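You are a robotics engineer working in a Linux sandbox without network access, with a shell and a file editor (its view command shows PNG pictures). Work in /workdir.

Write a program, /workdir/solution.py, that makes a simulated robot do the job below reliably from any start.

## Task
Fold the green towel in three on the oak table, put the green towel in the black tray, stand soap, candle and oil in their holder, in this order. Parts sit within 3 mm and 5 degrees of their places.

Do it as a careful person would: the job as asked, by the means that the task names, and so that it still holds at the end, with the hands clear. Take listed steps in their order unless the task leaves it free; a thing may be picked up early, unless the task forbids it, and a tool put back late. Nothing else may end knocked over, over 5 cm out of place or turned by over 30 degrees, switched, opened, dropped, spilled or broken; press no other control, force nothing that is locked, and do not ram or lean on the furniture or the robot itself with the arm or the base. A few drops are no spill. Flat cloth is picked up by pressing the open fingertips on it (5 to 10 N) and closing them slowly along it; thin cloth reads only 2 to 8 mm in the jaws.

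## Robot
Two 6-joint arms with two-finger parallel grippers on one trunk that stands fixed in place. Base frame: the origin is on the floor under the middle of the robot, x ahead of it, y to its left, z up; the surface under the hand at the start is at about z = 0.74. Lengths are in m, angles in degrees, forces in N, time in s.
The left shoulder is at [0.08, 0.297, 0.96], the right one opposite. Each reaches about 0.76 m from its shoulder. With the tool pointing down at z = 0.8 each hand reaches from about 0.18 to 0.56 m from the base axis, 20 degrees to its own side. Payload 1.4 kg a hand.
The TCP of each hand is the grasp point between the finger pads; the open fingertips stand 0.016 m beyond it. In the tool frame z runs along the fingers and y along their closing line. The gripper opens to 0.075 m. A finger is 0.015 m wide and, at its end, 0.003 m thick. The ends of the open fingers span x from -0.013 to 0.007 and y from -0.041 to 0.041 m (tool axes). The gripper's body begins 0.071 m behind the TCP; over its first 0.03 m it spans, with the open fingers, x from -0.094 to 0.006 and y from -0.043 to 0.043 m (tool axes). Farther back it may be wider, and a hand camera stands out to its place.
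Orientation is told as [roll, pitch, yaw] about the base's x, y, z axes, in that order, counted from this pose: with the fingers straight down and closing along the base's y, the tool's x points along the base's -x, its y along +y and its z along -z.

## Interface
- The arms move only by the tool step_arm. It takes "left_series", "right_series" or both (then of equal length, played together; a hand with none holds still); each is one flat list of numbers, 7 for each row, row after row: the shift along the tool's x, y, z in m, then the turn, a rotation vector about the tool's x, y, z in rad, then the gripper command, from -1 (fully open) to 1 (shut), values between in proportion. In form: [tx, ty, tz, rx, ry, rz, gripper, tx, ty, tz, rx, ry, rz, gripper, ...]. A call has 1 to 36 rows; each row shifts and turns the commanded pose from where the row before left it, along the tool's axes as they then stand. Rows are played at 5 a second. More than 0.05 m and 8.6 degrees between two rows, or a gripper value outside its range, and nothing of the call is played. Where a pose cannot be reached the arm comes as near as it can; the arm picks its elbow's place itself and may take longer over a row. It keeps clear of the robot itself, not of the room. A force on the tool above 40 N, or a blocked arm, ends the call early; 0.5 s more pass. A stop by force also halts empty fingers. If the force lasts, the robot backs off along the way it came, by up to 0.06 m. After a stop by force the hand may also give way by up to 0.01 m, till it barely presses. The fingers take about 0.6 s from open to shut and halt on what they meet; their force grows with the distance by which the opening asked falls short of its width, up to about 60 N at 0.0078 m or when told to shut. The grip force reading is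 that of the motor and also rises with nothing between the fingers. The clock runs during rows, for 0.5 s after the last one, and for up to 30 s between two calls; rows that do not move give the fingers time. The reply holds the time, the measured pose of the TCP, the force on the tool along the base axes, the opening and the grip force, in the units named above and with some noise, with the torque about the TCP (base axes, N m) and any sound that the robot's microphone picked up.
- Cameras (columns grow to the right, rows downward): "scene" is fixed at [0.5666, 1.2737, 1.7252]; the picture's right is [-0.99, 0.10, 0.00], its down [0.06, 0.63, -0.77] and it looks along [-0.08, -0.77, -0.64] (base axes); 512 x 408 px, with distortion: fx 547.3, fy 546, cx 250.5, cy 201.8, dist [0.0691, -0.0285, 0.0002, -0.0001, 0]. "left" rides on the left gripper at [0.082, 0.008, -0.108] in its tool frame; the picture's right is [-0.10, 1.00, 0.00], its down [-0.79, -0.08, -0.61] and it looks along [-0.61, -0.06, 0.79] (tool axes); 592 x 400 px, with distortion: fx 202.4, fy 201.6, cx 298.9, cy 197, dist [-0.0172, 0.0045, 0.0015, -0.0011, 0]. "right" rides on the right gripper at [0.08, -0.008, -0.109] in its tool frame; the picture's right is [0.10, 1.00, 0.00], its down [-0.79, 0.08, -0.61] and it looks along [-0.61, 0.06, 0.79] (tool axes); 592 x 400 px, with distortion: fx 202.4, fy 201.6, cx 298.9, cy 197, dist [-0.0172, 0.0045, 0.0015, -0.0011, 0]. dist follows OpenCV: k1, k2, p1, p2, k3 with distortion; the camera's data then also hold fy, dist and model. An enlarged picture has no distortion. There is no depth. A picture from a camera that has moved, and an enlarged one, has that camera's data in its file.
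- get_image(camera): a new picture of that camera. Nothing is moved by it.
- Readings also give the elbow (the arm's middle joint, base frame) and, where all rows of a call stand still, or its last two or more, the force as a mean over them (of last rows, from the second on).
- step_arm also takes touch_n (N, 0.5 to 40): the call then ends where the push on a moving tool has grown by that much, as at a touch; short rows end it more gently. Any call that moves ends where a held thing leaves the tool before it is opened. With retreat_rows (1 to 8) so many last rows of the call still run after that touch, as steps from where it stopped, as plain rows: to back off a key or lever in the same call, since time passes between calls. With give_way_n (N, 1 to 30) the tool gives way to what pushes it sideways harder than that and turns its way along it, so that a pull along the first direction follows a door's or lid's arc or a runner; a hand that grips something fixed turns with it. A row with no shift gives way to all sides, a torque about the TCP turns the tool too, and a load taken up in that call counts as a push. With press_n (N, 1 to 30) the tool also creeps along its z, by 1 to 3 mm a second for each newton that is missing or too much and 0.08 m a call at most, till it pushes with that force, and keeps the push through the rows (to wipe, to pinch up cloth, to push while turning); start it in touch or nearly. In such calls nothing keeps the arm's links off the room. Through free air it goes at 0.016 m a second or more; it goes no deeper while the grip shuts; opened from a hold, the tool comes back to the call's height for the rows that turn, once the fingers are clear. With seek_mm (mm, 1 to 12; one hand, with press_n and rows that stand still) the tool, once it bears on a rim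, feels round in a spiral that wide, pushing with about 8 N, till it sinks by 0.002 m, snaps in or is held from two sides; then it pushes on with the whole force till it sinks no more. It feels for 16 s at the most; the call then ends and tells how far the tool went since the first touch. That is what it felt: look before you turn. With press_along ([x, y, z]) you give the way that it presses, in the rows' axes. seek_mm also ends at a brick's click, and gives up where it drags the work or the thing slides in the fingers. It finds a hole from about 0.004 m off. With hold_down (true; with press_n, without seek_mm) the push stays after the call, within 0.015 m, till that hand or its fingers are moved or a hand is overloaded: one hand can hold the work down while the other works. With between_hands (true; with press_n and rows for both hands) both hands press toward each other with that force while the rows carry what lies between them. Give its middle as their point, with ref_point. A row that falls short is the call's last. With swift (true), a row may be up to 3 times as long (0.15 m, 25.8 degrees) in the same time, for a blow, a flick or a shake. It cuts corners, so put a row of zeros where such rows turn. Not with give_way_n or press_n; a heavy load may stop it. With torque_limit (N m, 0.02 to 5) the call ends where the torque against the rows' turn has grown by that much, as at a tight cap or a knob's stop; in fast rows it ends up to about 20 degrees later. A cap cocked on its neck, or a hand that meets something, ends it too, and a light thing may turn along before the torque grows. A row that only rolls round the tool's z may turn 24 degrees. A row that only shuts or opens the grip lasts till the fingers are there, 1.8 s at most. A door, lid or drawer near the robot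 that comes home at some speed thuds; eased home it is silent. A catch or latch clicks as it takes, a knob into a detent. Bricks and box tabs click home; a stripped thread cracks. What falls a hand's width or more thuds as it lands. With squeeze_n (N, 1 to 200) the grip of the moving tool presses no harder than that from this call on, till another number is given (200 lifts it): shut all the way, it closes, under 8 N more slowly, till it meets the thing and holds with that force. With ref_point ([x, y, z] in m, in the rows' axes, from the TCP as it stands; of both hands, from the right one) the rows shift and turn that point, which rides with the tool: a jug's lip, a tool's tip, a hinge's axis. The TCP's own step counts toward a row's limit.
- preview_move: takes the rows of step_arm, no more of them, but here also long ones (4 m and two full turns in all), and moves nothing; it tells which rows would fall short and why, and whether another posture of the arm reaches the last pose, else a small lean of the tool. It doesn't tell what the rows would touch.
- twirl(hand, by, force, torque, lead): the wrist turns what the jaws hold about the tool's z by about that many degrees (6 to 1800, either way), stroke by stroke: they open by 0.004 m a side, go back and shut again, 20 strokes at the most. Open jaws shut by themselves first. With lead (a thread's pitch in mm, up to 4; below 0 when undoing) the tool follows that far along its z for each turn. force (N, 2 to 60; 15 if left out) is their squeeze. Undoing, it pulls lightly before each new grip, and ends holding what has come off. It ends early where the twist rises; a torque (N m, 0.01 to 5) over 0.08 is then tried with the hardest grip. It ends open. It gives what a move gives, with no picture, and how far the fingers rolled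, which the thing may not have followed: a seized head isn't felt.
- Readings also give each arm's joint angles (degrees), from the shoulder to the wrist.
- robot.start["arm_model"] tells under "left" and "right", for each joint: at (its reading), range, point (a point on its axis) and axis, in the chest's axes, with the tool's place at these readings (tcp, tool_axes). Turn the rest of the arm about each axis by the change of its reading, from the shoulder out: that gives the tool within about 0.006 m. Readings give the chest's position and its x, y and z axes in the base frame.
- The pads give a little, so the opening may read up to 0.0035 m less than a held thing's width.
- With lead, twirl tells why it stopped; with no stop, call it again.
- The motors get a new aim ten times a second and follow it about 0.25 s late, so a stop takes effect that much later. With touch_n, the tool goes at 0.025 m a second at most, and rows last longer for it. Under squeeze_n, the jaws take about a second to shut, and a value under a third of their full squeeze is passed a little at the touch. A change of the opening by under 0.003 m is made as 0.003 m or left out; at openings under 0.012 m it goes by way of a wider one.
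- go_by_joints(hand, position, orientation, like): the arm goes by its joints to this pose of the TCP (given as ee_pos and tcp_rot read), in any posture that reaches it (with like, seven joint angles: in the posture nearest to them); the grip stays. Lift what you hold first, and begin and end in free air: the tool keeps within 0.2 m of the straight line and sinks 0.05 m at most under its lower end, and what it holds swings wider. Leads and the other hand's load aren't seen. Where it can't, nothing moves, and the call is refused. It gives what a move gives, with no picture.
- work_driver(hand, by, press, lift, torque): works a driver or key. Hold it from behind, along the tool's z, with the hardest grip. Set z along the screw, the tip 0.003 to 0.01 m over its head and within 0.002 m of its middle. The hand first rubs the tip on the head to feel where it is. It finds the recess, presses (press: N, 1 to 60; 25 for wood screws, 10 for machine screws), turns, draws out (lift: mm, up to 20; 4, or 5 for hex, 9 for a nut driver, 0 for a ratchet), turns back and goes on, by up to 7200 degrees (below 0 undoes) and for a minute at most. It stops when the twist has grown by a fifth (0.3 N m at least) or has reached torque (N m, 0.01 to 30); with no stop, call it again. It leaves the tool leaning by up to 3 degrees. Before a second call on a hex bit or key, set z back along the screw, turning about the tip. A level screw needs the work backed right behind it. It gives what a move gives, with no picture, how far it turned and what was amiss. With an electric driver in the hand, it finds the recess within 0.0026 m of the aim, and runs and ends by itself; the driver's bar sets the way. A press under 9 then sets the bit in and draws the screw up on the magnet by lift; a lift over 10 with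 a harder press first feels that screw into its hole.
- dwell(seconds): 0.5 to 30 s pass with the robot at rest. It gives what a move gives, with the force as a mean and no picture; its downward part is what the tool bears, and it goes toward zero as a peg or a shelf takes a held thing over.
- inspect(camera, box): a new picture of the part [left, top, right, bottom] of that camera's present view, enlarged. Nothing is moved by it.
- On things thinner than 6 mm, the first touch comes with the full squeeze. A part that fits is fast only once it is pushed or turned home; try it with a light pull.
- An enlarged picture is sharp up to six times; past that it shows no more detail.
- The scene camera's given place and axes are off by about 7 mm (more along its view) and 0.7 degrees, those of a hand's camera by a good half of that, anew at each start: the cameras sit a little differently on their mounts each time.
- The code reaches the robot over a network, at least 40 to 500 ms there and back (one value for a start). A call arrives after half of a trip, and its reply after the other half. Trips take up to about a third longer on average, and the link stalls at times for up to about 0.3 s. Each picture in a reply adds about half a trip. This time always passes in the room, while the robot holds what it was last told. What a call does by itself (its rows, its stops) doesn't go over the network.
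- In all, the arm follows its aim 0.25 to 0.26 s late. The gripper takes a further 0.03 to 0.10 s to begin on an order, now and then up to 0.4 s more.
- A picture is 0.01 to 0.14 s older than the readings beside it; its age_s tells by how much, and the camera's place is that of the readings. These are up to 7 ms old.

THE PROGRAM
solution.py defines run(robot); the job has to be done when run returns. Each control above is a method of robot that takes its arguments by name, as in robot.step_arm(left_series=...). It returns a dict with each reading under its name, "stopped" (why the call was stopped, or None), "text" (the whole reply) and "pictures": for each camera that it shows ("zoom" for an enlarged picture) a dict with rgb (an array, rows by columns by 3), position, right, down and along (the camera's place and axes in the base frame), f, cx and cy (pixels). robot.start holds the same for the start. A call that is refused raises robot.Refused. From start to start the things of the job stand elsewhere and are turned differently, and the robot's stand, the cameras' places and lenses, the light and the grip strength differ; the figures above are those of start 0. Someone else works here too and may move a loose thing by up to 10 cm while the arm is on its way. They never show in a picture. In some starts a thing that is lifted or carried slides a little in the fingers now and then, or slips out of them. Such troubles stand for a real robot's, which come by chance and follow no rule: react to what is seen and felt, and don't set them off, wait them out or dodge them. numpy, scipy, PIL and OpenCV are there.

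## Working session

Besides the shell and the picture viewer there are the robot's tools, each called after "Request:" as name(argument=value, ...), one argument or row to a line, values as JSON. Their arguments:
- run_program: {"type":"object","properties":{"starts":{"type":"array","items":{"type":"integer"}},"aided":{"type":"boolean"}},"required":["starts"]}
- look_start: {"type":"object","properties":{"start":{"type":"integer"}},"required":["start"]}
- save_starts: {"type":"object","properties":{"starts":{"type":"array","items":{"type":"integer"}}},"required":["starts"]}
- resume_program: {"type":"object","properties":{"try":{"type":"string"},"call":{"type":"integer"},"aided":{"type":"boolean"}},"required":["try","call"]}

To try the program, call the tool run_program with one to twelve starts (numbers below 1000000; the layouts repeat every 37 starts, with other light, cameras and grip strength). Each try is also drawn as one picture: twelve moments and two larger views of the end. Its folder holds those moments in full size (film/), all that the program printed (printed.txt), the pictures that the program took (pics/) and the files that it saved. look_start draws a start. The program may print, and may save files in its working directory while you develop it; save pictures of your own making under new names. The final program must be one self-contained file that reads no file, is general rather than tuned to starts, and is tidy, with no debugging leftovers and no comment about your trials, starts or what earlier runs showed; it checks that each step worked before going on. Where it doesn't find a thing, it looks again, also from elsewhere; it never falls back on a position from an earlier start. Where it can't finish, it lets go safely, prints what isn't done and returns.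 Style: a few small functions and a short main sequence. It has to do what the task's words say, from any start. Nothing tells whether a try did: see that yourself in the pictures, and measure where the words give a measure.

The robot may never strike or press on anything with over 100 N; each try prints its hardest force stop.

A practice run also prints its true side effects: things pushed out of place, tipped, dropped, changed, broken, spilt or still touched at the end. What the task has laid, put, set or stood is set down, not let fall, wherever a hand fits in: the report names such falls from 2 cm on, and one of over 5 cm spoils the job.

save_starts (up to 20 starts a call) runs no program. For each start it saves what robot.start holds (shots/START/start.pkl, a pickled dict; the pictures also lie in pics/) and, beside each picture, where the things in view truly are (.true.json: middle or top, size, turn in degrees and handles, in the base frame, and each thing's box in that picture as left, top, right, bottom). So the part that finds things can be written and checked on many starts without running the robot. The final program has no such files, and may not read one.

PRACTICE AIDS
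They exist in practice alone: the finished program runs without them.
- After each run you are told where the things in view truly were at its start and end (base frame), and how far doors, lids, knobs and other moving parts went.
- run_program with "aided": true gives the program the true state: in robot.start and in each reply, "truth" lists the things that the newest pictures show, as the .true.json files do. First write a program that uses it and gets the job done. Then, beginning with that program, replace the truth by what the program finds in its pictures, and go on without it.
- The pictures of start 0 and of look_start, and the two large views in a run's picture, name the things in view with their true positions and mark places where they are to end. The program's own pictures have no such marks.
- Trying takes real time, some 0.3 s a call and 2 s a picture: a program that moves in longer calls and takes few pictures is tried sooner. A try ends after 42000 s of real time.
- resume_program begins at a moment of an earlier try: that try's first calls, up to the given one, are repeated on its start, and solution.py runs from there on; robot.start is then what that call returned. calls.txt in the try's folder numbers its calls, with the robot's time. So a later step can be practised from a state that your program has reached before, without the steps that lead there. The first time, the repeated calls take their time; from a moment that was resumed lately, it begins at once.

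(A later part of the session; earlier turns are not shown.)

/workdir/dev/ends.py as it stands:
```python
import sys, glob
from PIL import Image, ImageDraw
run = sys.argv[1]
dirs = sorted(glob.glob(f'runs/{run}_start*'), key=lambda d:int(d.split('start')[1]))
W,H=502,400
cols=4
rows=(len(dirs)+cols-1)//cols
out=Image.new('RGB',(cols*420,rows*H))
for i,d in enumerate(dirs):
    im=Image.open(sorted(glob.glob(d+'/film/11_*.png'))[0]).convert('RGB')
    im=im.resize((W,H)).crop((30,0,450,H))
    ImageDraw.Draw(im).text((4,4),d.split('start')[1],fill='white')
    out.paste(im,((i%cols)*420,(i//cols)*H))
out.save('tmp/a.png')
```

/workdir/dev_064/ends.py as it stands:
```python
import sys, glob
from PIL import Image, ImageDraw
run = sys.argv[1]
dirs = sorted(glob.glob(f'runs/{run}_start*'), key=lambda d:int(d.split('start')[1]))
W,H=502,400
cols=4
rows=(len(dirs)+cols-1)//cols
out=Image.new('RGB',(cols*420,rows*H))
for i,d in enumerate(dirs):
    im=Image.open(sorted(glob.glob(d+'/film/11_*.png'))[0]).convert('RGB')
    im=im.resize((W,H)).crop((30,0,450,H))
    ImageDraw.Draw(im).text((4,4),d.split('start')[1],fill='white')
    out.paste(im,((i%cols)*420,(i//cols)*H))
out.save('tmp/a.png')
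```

Request:
run_program(
  starts=[2048,2049,2050,2051,2052,2053,2054,2055,2056,2057,2058,2059],
)

```text
start 2048: the program ran to its end; ended at 492 s after 269 calls; force stops 0; side effects: none; picture: runs/076_start2048/film.png
truly, at the start (base frame, m): green towel middle [0.469, -0.099, 0.765], its own corners [[0.353, -0.045, 0.748], [0.461, -0.045, 0.743], [0.6, -0.169, 0.747], [0.479, -0.032, 0.75]], 22% lying open; oak table top [0.535, -0.08, 0.74], turned 90.0 degrees; guest tray top [0.475, -0.433, 0.745], turned -71.0 degrees; stone holder middle [0.438, 0.415, 0.755], turned 68.0 degrees; guest soap middle [0.455, 0.261, 0.77], turned 58.0 degrees; votive candle middle [0.411, 0.117, 0.767], turned -176.0 degrees; bath oil middle [0.289, 0.164, 0.782], turned 98.0 degrees
truly, at the end (base frame, m): green towel middle [0.472, -0.427, 0.758], its own corners [[0.631, -0.448, 0.754], [0.348, -0.526, 0.755], [0.329, -0.376, 0.767], [0.614, -0.327, 0.754]], 33% lying open; oak table top [0.535, -0.08, 0.74], turned 90.0 degrees; stone holder middle [0.438, 0.415, 0.755], turned 68.0 degrees; guest soap middle [0.406, 0.429, 0.786], turned 67.0 degrees; votive candle middle [0.447, 0.382, 0.783], turned 121.0 degrees; bath oil middle [0.469, 0.438, 0.798], turned 167.0 degrees

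start 2049: the program ran to its end; ended at 576 s after 282 calls; force stops 0; side effects: none; picture: runs/076_start2049/film.png
truly, at the start (base frame, m): green towel middle [0.451, -0.462, 0.771], its own corners [[0.401, -0.348, 0.745], [0.481, -0.419, 0.743], [0.513, -0.597, 0.743], [0.479, -0.404, 0.752]], 17% lying open; oak table top [0.535, -0.38, 0.74], turned 90.0 degrees; guest tray top [0.488, -0.755, 0.745], turned -101.0 degrees; stone holder middle [0.401, 0.046, 0.755], turned 89.0 degrees; guest soap middle [0.356, -0.156, 0.77], turned -73.0 degrees; votive candle middle [0.472, -0.171, 0.767], turned -62.0 degrees; bath oil middle [0.218, -0.051, 0.782], turned 90.0 degrees
truly, at the end (base frame, m): green towel middle [0.496, -0.745, 0.754], its own corners [[0.333, -0.775, 0.757], [0.619, -0.839, 0.752], [0.675, -0.712, 0.765], [0.393, -0.627, 0.755]], 37% lying open; oak table top [0.535, -0.38, 0.74], turned 90.0 degrees; guest tray top [0.488, -0.755, 0.745], turned -101.0 degrees; stone holder middle [0.401, 0.046, 0.755], turned 89.0 degrees; guest soap middle [0.366, 0.048, 0.786], turned -92.0 degrees; votive candle middle [0.422, 0.018, 0.783], turned 32.0 degrees; bath oil middle [0.422, 0.08, 0.798], turned 37.0 degrees

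start 2050: the program ran to its end; ended at 589 s after 339 calls; force stops 0; side effects: none; picture: runs/076_start2050/film.png
truly, at the start (base frame, m): green towel middle [0.486, 0.015, 0.765], its own corners [[0.394, 0.092, 0.747], [0.473, 0.072, 0.743], [0.604, -0.083, 0.746], [0.472, 0.066, 0.748]], 20% lying open; oak table top [0.585, -0.03, 0.74], turned 90.0 degrees; guest tray top [0.518, -0.371, 0.745], turned -89.0 degrees; stone holder middle [0.476, 0.241, 0.755], turned -175.0 degrees; guest soap middle [0.312, 0.435, 0.77], turned 80.0 degrees; votive candle middle [0.431, 0.357, 0.767], turned 164.0 degrees; bath oil middle [0.523, 0.363, 0.782], turned -167.0 degrees
truly, at the end (base frame, m): green towel middle [0.515, -0.377, 0.755], its own corners [[0.372, -0.299, 0.759], [0.648, -0.333, 0.753], [0.674, -0.458, 0.762], [0.377, -0.455, 0.767]], 35% lying open; oak table top [0.585, -0.03, 0.74], turned 90.0 degrees; guest tray top [0.518, -0.371, 0.745], turned -89.0 degrees; stone holder middle [0.476, 0.241, 0.755], turned -175.0 degrees; guest soap middle [0.479, 0.206, 0.786], turned 6.0 degrees; votive candle middle [0.502, 0.264, 0.783], turned -132.0 degrees; bath oil middle [0.44, 0.258, 0.798], turned 150.0 degrees
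Trouble: the candle is not where it was
Trouble: a move was stopped: stopped in row 5 (left hand): the held thing left the tool; the commanded pose is now the measured one

start 2051: the program ran to its end; ended at 477 s after 294 calls; force stops 0; side effects: none; picture: runs/076_start2051/film.png
truly, at the start (base frame, m): green towel middle [0.402, -0.013, 0.768], its own corners [[0.291, 0.049, 0.747], [0.392, 0.048, 0.742], [0.529, -0.086, 0.743], [0.395, 0.051, 0.764]], 18% lying open; guest tray top [0.415, -0.427, 0.745], turned -93.0 degrees; stone holder middle [0.621, 0.27, 0.755], turned 11.0 degrees; guest soap middle [0.254, 0.446, 0.77], turned -29.0 degrees; votive candle middle [0.433, 0.455, 0.767], turned -173.0 degrees; bath oil middle [0.279, 0.336, 0.782], turned -2.0 degrees
truly, at the end (base frame, m): green towel middle [0.413, -0.413, 0.755], its own corners [[0.554, -0.485, 0.76], [0.264, -0.461, 0.758], [0.297, -0.306, 0.77], [0.583, -0.376, 0.751]], 35% lying open; oak table top [0.485, -0.03, 0.74], turned 90.0 degrees; guest tray top [0.415, -0.427, 0.745], turned -93.0 degrees; stone holder middle [0.621, 0.27, 0.755], turned 11.0 degrees; guest soap middle [0.615, 0.305, 0.786], turned 11.0 degrees; votive candle middle [0.597, 0.245, 0.783], turned 173.0 degrees; bath oil middle [0.658, 0.257, 0.798], turned -77.0 degrees
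Trouble: a move was stopped: stopped in row 7 (left hand): the held thing left the tool; the commanded pose is now the measured one

start 2052: the program ran to its end; ended at 1525 s after 994 calls; force stops 0; side effects: none; picture: runs/076_start2052/film.png
truly, at the start (base frame, m): green towel middle [0.509, -0.192, 0.771], its own corners [[0.441, -0.078, 0.748], [0.54, -0.146, 0.743], [0.574, -0.326, 0.743], [0.541, -0.136, 0.757]], 17% lying open; oak table top [0.585, -0.13, 0.74], turned 90.0 degrees; guest tray top [0.572, -0.509, 0.745], turned -79.0 degrees; stone holder middle [0.49, 0.367, 0.755], turned -29.0 degrees; guest soap middle [0.589, 0.128, 0.77], turned -51.0 degrees; votive candle middle [0.346, 0.417, 0.767], turned -59.0 degrees; bath oil middle [0.38, 0.166, 0.782], turned 119.0 degrees
truly, at the end (base frame, m): green towel middle [0.579, -0.491, 0.756], its own corners [[0.718, -0.389, 0.748], [0.428, -0.442, 0.77], [0.441, -0.558, 0.754], [0.725, -0.521, 0.753]], 35% lying open; oak table top [0.585, -0.13, 0.74], turned 90.0 degrees; guest tray top [0.572, -0.509, 0.745], turned -79.0 degrees; stone holder middle [0.49, 0.367, 0.755], turned -29.0 degrees; guest soap middle [0.506, 0.398, 0.786], turned -29.0 degrees; votive candle middle [0.456, 0.362, 0.783], turned -56.0 degrees; bath oil middle [0.463, 0.306, 0.769], turned 135.0 degrees
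Trouble: the towel does not lie flat
Trouble: the candle is not where it was
Trouble: a move was stopped: stopped in row 8 (left hand): the held thing left the tool; the commanded pose is now the measured one
Trouble: the holder is not to be seen
Trouble: the holder is not to be seen
Trouble: the holder is not to be seen
Trouble: the holder is not to be seen
Trouble: the holder is not to be seen
Trouble: the holder is not to be seen
Trouble: the holder is not to be seen
Trouble: the holder is not to be seen
Trouble: the holder is not to be seen
Trouble: the holder is not to be seen
Trouble: the holder is not to be seen
Not done: stand the oil in the holder

start 2053: the program ran to its end; ended at 720 s after 401 calls; force stops 0; side effects: none; picture: runs/076_start2053/film.png
truly, at the start (base frame, m): green towel middle [0.404, -0.349, 0.767], its own corners [[0.285, -0.282, 0.746], [0.391, -0.284, 0.743], [0.532, -0.421, 0.743], [0.428, -0.317, 0.743]], 20% lying open; oak table top [0.535, -0.33, 0.74], turned 90.0 degrees; guest tray top [0.478, -0.636, 0.745], turned -107.0 degrees; stone holder middle [0.59, -0.019, 0.755], turned 128.0 degrees; guest soap middle [0.365, 0.143, 0.77], turned 18.0 degrees; votive candle middle [0.322, -0.031, 0.767], turned 43.0 degrees; bath oil middle [0.368, 0.052, 0.782], turned 8.0 degrees; black pebble middle [0.36, 0.531, 0.748], turned -93.0 degrees; red pebble middle [0.445, 0.538, 0.749], turned -95.0 degrees; candle cup middle [0.53, 0.53, 0.746], turned 90.0 degrees; grey pebble middle [0.361, 0.674, 0.749], turned -86.0 degrees; candle cup middle [0.53, 0.61, 0.746], turned 90.0 degrees; white pebble middle [0.444, 0.685, 0.748], turned -84.0 degrees; tea light middle [0.605, 0.61, 0.748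], turned 90.0 degrees; yellow pebble middle [0.53, 0.706, 0.748], turned -88.0 degrees
truly, at the end (base frame, m): green towel middle [0.477, -0.632, 0.755], its own corners [[0.6, -0.732, 0.753], [0.316, -0.655, 0.757], [0.385, -0.512, 0.762], [0.651, -0.637, 0.748]], 36% lying open; oak table top [0.535, -0.33, 0.74], turned 90.0 degrees; guest tray top [0.478, -0.636, 0.745], turned -107.0 degrees; stone holder middle [0.59, -0.019, 0.755], turned 128.0 degrees; guest soap middle [0.563, -0.041, 0.786], turned -53.0 degrees; votive candle middle [0.624, -0.028, 0.783], turned 8.0 degrees; bath oil middle [0.587, 0.02, 0.798], turned 4.0 degrees; black pebble middle [0.36, 0.531, 0.748], turned -93.0 degrees
Trouble: the soap has slid in the fingers
Trouble: a move was stopped: stopped in row 7 (left hand): the held thing left the tool; the commanded pose is now the measured one

start 2054: the program ran to its end; ended at 625 s after 285 calls; force stops 0; side effects: none; picture: runs/076_start2054/film.png
truly, at the start (base frame, m): green towel middle [0.542, 0.024, 0.771], its own corners [[0.433, 0.098, 0.744], [0.535, 0.091, 0.743], [0.67, -0.049, 0.743], [0.543, 0.086, 0.761]], 18% lying open; oak table top [0.535, 0.02, 0.74], turned 90.0 degrees; guest tray top [0.411, -0.373, 0.745], turned -69.0 degrees; stone holder middle [0.498, 0.36, 0.755], turned 26.0 degrees; guest soap middle [0.306, 0.487, 0.77], turned 32.0 degrees; votive candle middle [0.403, 0.526, 0.767], turned 161.0 degrees; bath oil middle [0.297, 0.278, 0.782], turned 68.0 degrees
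truly, at the end (base frame, m): green towel middle [0.416, -0.361, 0.755], its own corners [[0.574, -0.383, 0.756], [0.292, -0.467, 0.758], [0.276, -0.317, 0.774], [0.563, -0.262, 0.764]], 35% lying open; oak table top [0.535, 0.02, 0.74], turned 90.0 degrees; guest tray top [0.411, -0.373, 0.745], turned -69.0 degrees; stone holder middle [0.498, 0.36, 0.755], turned 26.0 degrees; guest soap middle [0.483, 0.392, 0.786], turned 25.0 degrees; votive candle middle [0.482, 0.33, 0.783], turned -158.0 degrees; bath oil middle [0.537, 0.356, 0.798], turned 149.0 degrees
Trouble: no corner of the towel is within reach

start 2055: the program ran to its end; ended at 438 s after 252 calls; force stops 0; side effects: none; picture: runs/076_start2055/film.png
truly, at the start (base frame, m): green towel middle [0.535, -0.011, 0.767], its own corners [[0.423, 0.062, 0.757], [0.543, 0.038, 0.743], [0.638, -0.113, 0.743], [0.548, 0.044, 0.743]], 20% lying open; guest tray top [0.482, -0.352, 0.745], turned -103.0 degrees; stone holder middle [0.589, 0.181, 0.755], turned 109.0 degrees; guest soap middle [0.285, 0.407, 0.77], turned -149.0 degrees; votive candle middle [0.361, 0.151, 0.767], turned 83.0 degrees; bath oil middle [0.451, 0.228, 0.782], turned -89.0 degrees; black tray middle [0.482, -0.352, 0.751], turned -103.0 degrees
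truly, at the end (base frame, m): green towel middle [0.49, -0.334, 0.755], its own corners [[0.621, -0.426, 0.754], [0.329, -0.367, 0.755], [0.383, -0.223, 0.774], [0.656, -0.314, 0.755]], 36% lying open; oak table top [0.585, -0.03, 0.74], turned 90.0 degrees; guest tray top [0.482, -0.352, 0.745], turned -103.0 degrees; stone holder middle [0.59, 0.181, 0.755], turned 109.0 degrees; guest soap middle [0.555, 0.17, 0.786], turned -71.0 degrees; votive candle middle [0.618, 0.162, 0.783], turned 107.0 degrees; bath oil middle [0.599, 0.22, 0.798], turned -81.0 degrees

start 2056: the program ran to its end; ended at 490 s after 280 calls; force stops 0; side effects: none; picture: runs/076_start2056/film.png
truly, at the start (base frame, m): green towel middle [0.503, 0.191, 0.768], its own corners [[0.401, 0.265, 0.745], [0.505, 0.252, 0.743], [0.629, 0.117, 0.743], [0.541, 0.252, 0.743]], 19% lying open; guest tray top [0.505, -0.233, 0.745], turned -103.0 degrees; stone holder middle [0.589, 0.544, 0.755], turned 175.0 degrees; guest soap middle [0.372, 0.333, 0.77], turned 121.0 degrees; votive candle middle [0.46, 0.564, 0.767], turned -11.0 degrees; bath oil middle [0.317, 0.602, 0.782], turned 137.0 degrees; black tray middle [0.505, -0.233, 0.751], turned -103.0 degrees
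truly, at the end (base frame, m): green towel middle [0.508, -0.229, 0.756], its own corners [[0.394, -0.125, 0.756], [0.642, -0.243, 0.748], [0.64, -0.351, 0.748], [0.356, -0.281, 0.762]], 36% lying open; oak table top [0.585, 0.17, 0.74], turned 90.0 degrees; guest tray top [0.505, -0.233, 0.745], turned -103.0 degrees; stone holder middle [0.589, 0.544, 0.755], turned 175.0 degrees; guest soap middle [0.586, 0.508, 0.786], turned 175.0 degrees; votive candle middle [0.619, 0.562, 0.783], turned -3.0 degrees; bath oil middle [0.558, 0.568, 0.798], turned 135.0 degrees
Trouble: the candle is not where it was

start 2057: the program ran to its end; ended at 800 s after 463 calls; force stops 0; side effects: none; picture: runs/076_start2057/film.png
truly, at the start (base frame, m): green towel middle [0.53, -0.266, 0.769], its own corners [[0.424, -0.198, 0.745], [0.516, -0.21, 0.743], [0.641, -0.357, 0.745], [0.522, -0.209, 0.743]], 20% lying open; oak table top [0.585, -0.23, 0.74], turned 90.0 degrees; guest tray top [0.541, -0.504, 0.745], turned -101.0 degrees; stone holder middle [0.58, 0.238, 0.755], turned -51.0 degrees; guest soap middle [0.315, 0.177, 0.77], turned 5.0 degrees; votive candle middle [0.385, 0.124, 0.767], turned -1.0 degrees; bath oil middle [0.49, 0.075, 0.782], turned -47.0 degrees
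truly, at the end (base frame, m): green towel middle [0.543, -0.508, 0.755], its own corners [[0.415, -0.41, 0.761], [0.699, -0.478, 0.76], [0.689, -0.611, 0.758], [0.395, -0.564, 0.761]], 36% lying open; oak table top [0.585, -0.23, 0.74], turned 90.0 degrees; guest tray top [0.541, -0.504, 0.745], turned -101.0 degrees; stone holder middle [0.58, 0.238, 0.755], turned -51.0 degrees; guest soap middle [0.608, 0.261, 0.786], turned -51.0 degrees; votive candle middle [0.547, 0.247, 0.783], turned 19.0 degrees; bath oil middle [0.585, 0.2, 0.798], turned -139.0 degrees
Trouble: no corner of the towel is within reach
Trouble: the soap has slid in the fingers
Trouble: the candle has slid in the fingers
Trouble: the candle has slid in the fingers

start 2058: the program ran to its end; ended at 813 s after 543 calls; force stops 0; side effects: none; picture: runs/076_start2058/film.png
truly, at the start (base frame, m): green towel middle [0.461, -0.379, 0.766], its own corners [[0.346, -0.325, 0.747], [0.449, -0.325, 0.743], [0.585, -0.444, 0.744], [0.461, -0.332, 0.743]], 21% lying open; oak table top [0.485, -0.33, 0.74], turned 90.0 degrees; guest tray top [0.418, -0.668, 0.745], turned -106.0 degrees; stone holder middle [0.507, -0.05, 0.755], turned -3.0 degrees; guest soap middle [0.317, 0.039, 0.77], turned 68.0 degrees; votive candle middle [0.264, -0.177, 0.767], turned 121.0 degrees; bath oil middle [0.334, -0.046, 0.782], turned 57.0 degrees; black pebble middle [0.31, 0.531, 0.748], turned -93.0 degrees; red pebble middle [0.395, 0.538, 0.749], turned -95.0 degrees; candle cup middle [0.48, 0.53, 0.746], turned 90.0 degrees; candle cup middle [0.48, 0.61, 0.746], turned 90.0 degrees; grey pebble middle [0.311, 0.674, 0.749], turned -86.0 degrees; white pebble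 middle [0.394, 0.685, 0.748], turned -84.0 degrees; tea light middle [0.555, 0.61, 0.748], turned 90.0 degrees; yellow pebble middle [0.48, 0.706, 0.748], turned -88.0 degrees; black tray middle [0.418, -0.668, 0.751], turned -106.0 degrees
truly, at the end (base frame, m): green towel middle [0.417, -0.69, 0.755], its own corners [[0.303, -0.578, 0.757], [0.548, -0.69, 0.753], [0.545, -0.814, 0.765], [0.261, -0.73, 0.775]], 36% lying open; oak table top [0.485, -0.33, 0.74], turned 90.0 degrees; guest tray top [0.418, -0.668, 0.745], turned -106.0 degrees; stone holder middle [0.507, -0.05, 0.755], turned -3.0 degrees; guest soap middle [0.509, -0.015, 0.786], turned 177.0 degrees; votive candle middle [0.477, -0.07, 0.783], turned 126.0 degrees; bath oil middle [0.539, -0.073, 0.798], turned 32.0 degrees; grey pebble middle [0.311, 0.674, 0.749], turned -86.0 degrees
Trouble: the candle is not where it was
Trouble: a move was stopped: stopped in row 6 (right hand): the held thing left the tool; the commanded pose is now the measured one

start 2059: the program ran to its end; ended at 515 s after 310 calls; force stops 0; side effects: none; picture: runs/076_start2059/film.png
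truly, at the start (base frame, m): green towel middle [0.46, 0.047, 0.766], its own corners [[0.345, 0.109, 0.748], [0.44, 0.112, 0.743], [0.586, -0.03, 0.743], [0.456, 0.113, 0.747]], 20% lying open; oak table top [0.485, 0.07, 0.74], turned 90.0 degrees; guest tray top [0.352, -0.344, 0.745], turned -95.0 degrees; stone holder middle [0.45, 0.545, 0.755], turned 66.0 degrees; guest soap middle [0.367, 0.377, 0.77], turned -162.0 degrees; votive candle middle [0.289, 0.521, 0.767], turned 123.0 degrees; bath oil middle [0.2, 0.476, 0.782], turned 176.0 degrees; black tray middle [0.352, -0.344, 0.751], turned -95.0 degrees
truly, at the end (base frame, m): green towel middle [0.347, -0.349, 0.755], its own corners [[0.205, -0.277, 0.758], [0.498, -0.306, 0.766], [0.508, -0.42, 0.758], [0.212, -0.42, 0.769]], 36% lying open; oak table top [0.485, 0.07, 0.74], turned 90.0 degrees; guest tray top [0.352, -0.344, 0.745], turned -95.0 degrees; stone holder middle [0.45, 0.545, 0.755], turned 66.0 degrees; guest soap middle [0.418, 0.56, 0.786], turned -115.0 degrees; votive candle middle [0.457, 0.512, 0.783], turned -171.0 degrees; bath oil middle [0.483, 0.567, 0.798], turned -109.0 degrees
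```

```bash
cd /workdir && ls && cmp solution.py solution_076.py && wc solution.py dev/p*.py && python dev/ends.py 076
```

```text
__pycache__
dev
dev_018
dev_020
dev_023
dev_024
dev_030
dev_033
dev_035
dev_037
dev_040
dev_044
dev_050
dev_056
dev_060
dev_061
dev_064
dev_072
dev_076
pics
runs
shots
solution.py
solution_061.py
solution_064.py
solution_072.py
solution_076.py
start0
tmp
  2333  14446 112780 solution.py
   275   1532  10946 dev/p0_core.py
   292   1783  14446 dev/p1_arm.py
   261   1746  13823 dev/p2_things.py
   130    813   6848 dev/p3_calib.py
   171    927   7791 dev/p4_cell.py
   472   3084  24460 dev/p5_towel.py
    38    302   2031 dev/p6_lane.py
   316   2234  17197 dev/p7_fold.py
   348   2191  17264 dev/p8_items.py
    87    377   3590 dev/p9_main.py
    11     50    936 dev/pics.py
  4734  29485 232112 total
```

```bash
cd /workdir && cat runs/076_start2052/printed.txt; ls runs/076_start2052/pics | wc -l; tail -40 runs/076_start2052/calls.txt; cat dev/ends.py dev/sel.py
```

```text
Trouble: the towel does not lie flat
Trouble: the candle is not where it was
Trouble: a move was stopped: stopped in row 8 (left hand): the held thing left the tool; the commanded pose is now the measured one
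Trouble: the holder is not to be seen
Trouble: the holder is not to be seen
Trouble: the holder is not to be seen
Trouble: the holder is not to be seen
Trouble: the holder is not to be seen
Trouble: the holder is not to be seen
Trouble: the holder is not to be seen
Trouble: the holder is not to be seen
Trouble: the holder is not to be seen
Trouble: the holder is not to be seen
Trouble: the holder is not to be seen
Not done: stand the oil in the holder
1222
955 1468.8 s inspect
956 1469.8 s inspect
957 1470.8 s inspect
958 1471.4 s inspect
959 1472.4 s inspect
960 1473.0 s inspect
961 1474.0 s inspect
962 1478.0 s step_arm
963 1478.2 s get_image
964 1479.3 s inspect
965 1481.3 s step_arm
966 1481.5 s get_image
967 1482.5 s inspect
968 1484.7 s step_arm
969 1484.9 s get_image
970 1485.9 s inspect
971 1488.7 s step_arm
972 1488.9 s get_image
973 1489.9 s inspect
974 1494.7 s step_arm
975 1499.0 s step_arm
976 1499.3 s get_image
977 1500.3 s inspect
978 1502.5 s step_arm
979 1502.7 s get_image
980 1503.7 s inspect
981 1506.5 s step_arm
982 1506.7 s get_image
983 1507.7 s inspect
984 1510.4 s step_arm
985 1510.7 s get_image
986 1511.7 s inspect
987 1513.8 s step_arm
988 1514.0 s get_image
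989 1515.0 s inspect
990 1517.8 s step_arm
991 1518.0 s get_image
992 1519.1 s inspect
993 1521.0 s step_arm
994 1524.8 s step_arm
import sys, glob
from PIL import Image, ImageDraw
run = sys.argv[1]
dirs = sorted(glob.glob(f'runs/{run}_start*'), key=lambda d:int(d.split('start')[1]))
W,H=502,400
cols=4
rows=(len(dirs)+cols-1)//cols
out=Image.new('RGB',(cols*420,rows*H))
for i,d in enumerate(dirs):
    im=Image.open(sorted(glob.glob(d+'/film/11_*.png'))[0]).convert('RGB')
    im=im.resize((W,H)).crop((30,0,450,H))
    ImageDraw.Draw(im).text((4,4),d.split('start')[1],fill='white')
    out.paste(im,((i%cols)*420,(i//cols)*H))
out.save('tmp/a.png')
import sys,glob,os
from PIL import Image, ImageDraw
# usage: sel.py w cols run:start:n,n,a-b ...
w,cols=int(sys.argv[1]),int(sys.argv[2]);fs=[]
for a in sys.argv[3:]:
    r,s,ns=a.split(':')
    for n in ns.split(','):
        lo,hi=(list(map(int,n.split('-')))*2)[:2] if '-' not in n else map(int,n.split('-'))
        for i in range(lo,hi+1): fs+=glob.glob('/workdir/runs/%s_start%s/dbg_%02d_*'%(r.zfill(3),s,i))
h=int(w*0.88);W=Image.new('RGB',(w*min(cols,len(fs)),h*-(-len(fs)//cols)))
for k,f in enumerate(fs):
    im=Image.open(f).convert('RGB');s=min(w/im.width,h/im.height);im=im.resize((int(im.width*s),int(im.height*s)),Image.LANCZOS);ImageDraw.Draw(im).text((3,3),f.split('start')[1].replace('/dbg_',' ')[:-4],fill=(255,255,0));W.paste(im,(w*(k%cols),h*(k//cols)))
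W.save('/workdir/tmp/a.png');print(W.size)
```

View /workdir/tmp/a.png

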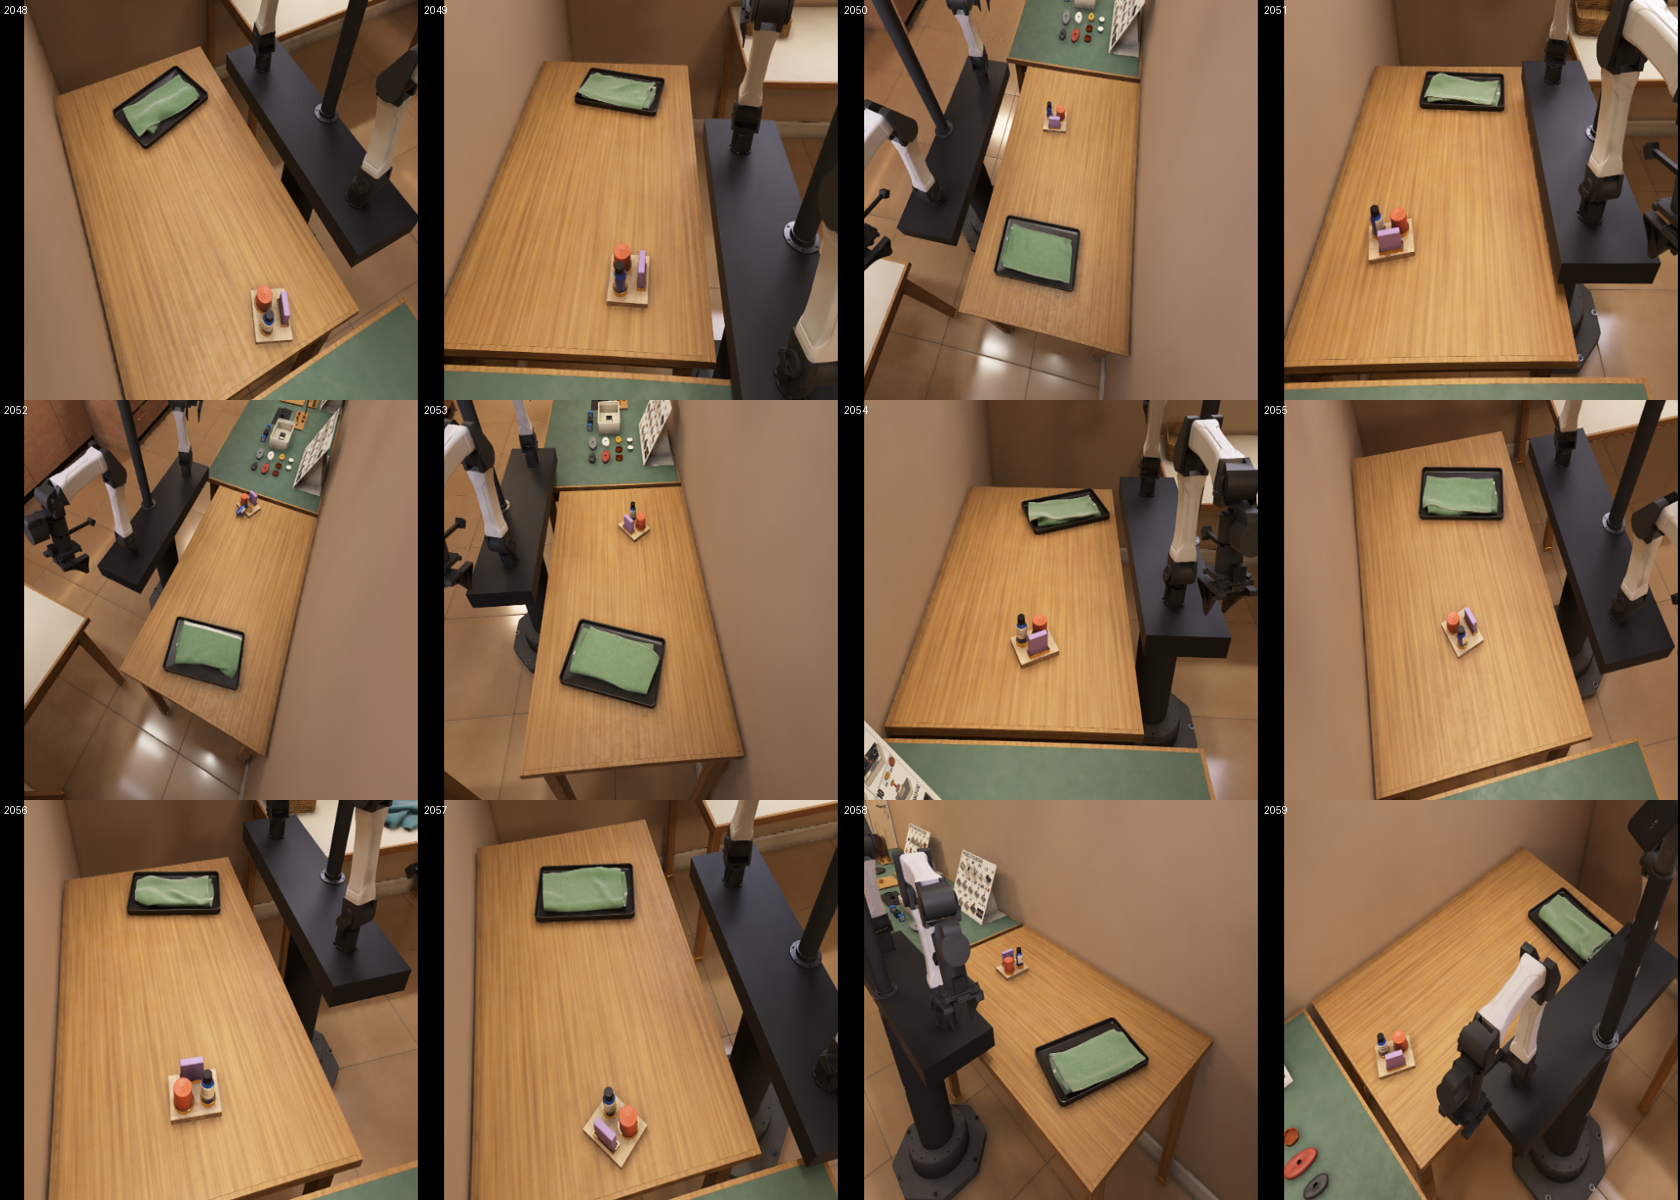

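```bash
cd /workdir && cat dev/t54.py; python dev/t54.py <<EOF
2048 631 -448 348 -526 329 -376 614 -327 475 -433 -71 438 415 68 406 429 67 447 382 469 438
2049 333 -775 619 -839 675 -712 393 -627 488 -755 -101 401 46 89 366 48 -92 422 18 422 80
2050 372 -299 648 -333 674 -458 377 -455 518 -371 -89 476 241 -175 479 206 6 502 264 440 258
2051 554 -485 264 -461 297 -306 583 -376 415 -427 -93 621 270 11 615 305 11 597 245 658 257
2053 600 -732 316 -655 385 -512 651 -637 478 -636 -107 590 -19 128 563 -41 -53 624 -28 587 20
2054 574 -383 292 -467 276 -317 563 -262 411 -373 -69 498 360 26 483 392 25 482 330 537 356
2055 621 -426 329 -367 383 -223 656 -314 482 -352 -103 590 181 109 555 170 -71 618 162 599 220
2056 394 -125 642 -243 640 -351 356 -281 505 -233 -103 589 544 175 586 508 175 619 562 558 568
2057 415 -410 699 -478 689 -611 395 -564 541 -504 -101 580 238 -51 608 261 -51 547 247 585 200
2058 303 -578 548 -690 545 -814 261 -730 418 -668 -106 507 -50 -3 509 -15 177 477 -70 539 -73
2059 205 -277 498 -306 508 -420 212 -420 352 -344 -95 450 545 66 418 560 -115 457 512 483 567
EOF
```

```text
import sys,numpy as np
# start; towel corners (8 numbers); tray x y turn; holder x y turn; soap x y turn; candle x y; oil x y
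def loc(p,f):
    a=np.radians(f[2]); d=np.array(p).reshape(-1,2)-f[:2]; return np.c_[d@[np.cos(a),np.sin(a)],d@[-np.sin(a),np.cos(a)]]
for l in sys.stdin:
    v=np.array(l.split(),float)
    print(int(v[0]),'corners in tray',loc(v[1:9],v[9:12]).round().astype(int).tolist(),'items',loc(np.r_[v[15:17],v[18:22]],v[12:15]).round(1).tolist(),(v[17]-v[14]+90)%180-90)
2048 corners in tray [[65, 143], [47, -150], [-101, -119], [-55, 166]] items [[1.0, 34.9], [-27.2, -20.7], [32.9, -20.1]] -1.0
2049 corners in tray [[49, -148], [57, 145], [-78, 175], [-108, -118]] items [[1.4, 35.0], [-27.6, -21.5], [34.4, -20.4]] -1.0
2050 corners in tray [[-75, -145], [-36, 131], [90, 154], [82, -142]] items [[0.1, 35.1], [-27.9, -20.6], [34.4, -20.1]] 1.0
2051 corners in tray [[51, 142], [42, -149], [-115, -124], [-60, 165]] items [[0.8, 35.5], [-28.3, -20.0], [33.8, -19.8]] 0.0
2053 corners in tray [[56, 145], [66, -149], [-91, -125], [-50, 166]] items [[-0.7, 34.8], [-28.0, -21.3], [32.6, -21.6]] -1.0
2054 corners in tray [[68, 149], [45, -145], [-101, -106], [-49, 182]] items [[0.5, 35.3], [-27.5, -19.9], [33.3, -20.7]] -1.0
2055 corners in tray [[41, 152], [49, -146], [-103, -125], [-76, 161]] items [[1.0, 36.7], [-27.1, -20.3], [33.9, -21.2]] 0.0
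2056 corners in tray [[-80, -132], [-21, 136], [85, 158], [80, -134]] items [[-0.1, 36.1], [-28.3, -20.5], [33.0, -21.2]] 0.0
2057 corners in tray [[-68, -142], [-56, 150], [77, 166], [87, -132]] items [[-0.3, 36.2], [-27.8, -20.0], [32.7, -20.0]] 0.0
2058 corners in tray [[-55, -135], [-15, 131], [105, 162], [103, -134]] items [[0.2, 35.1], [-28.9, -21.5], [33.2, -21.3]] 0.0
2059 corners in tray [[-54, -152], [-51, 142], [62, 162], [88, -133]] items [[0.7, 35.3], [-27.3, -19.8], [33.5, -21.2]] -1.0
```

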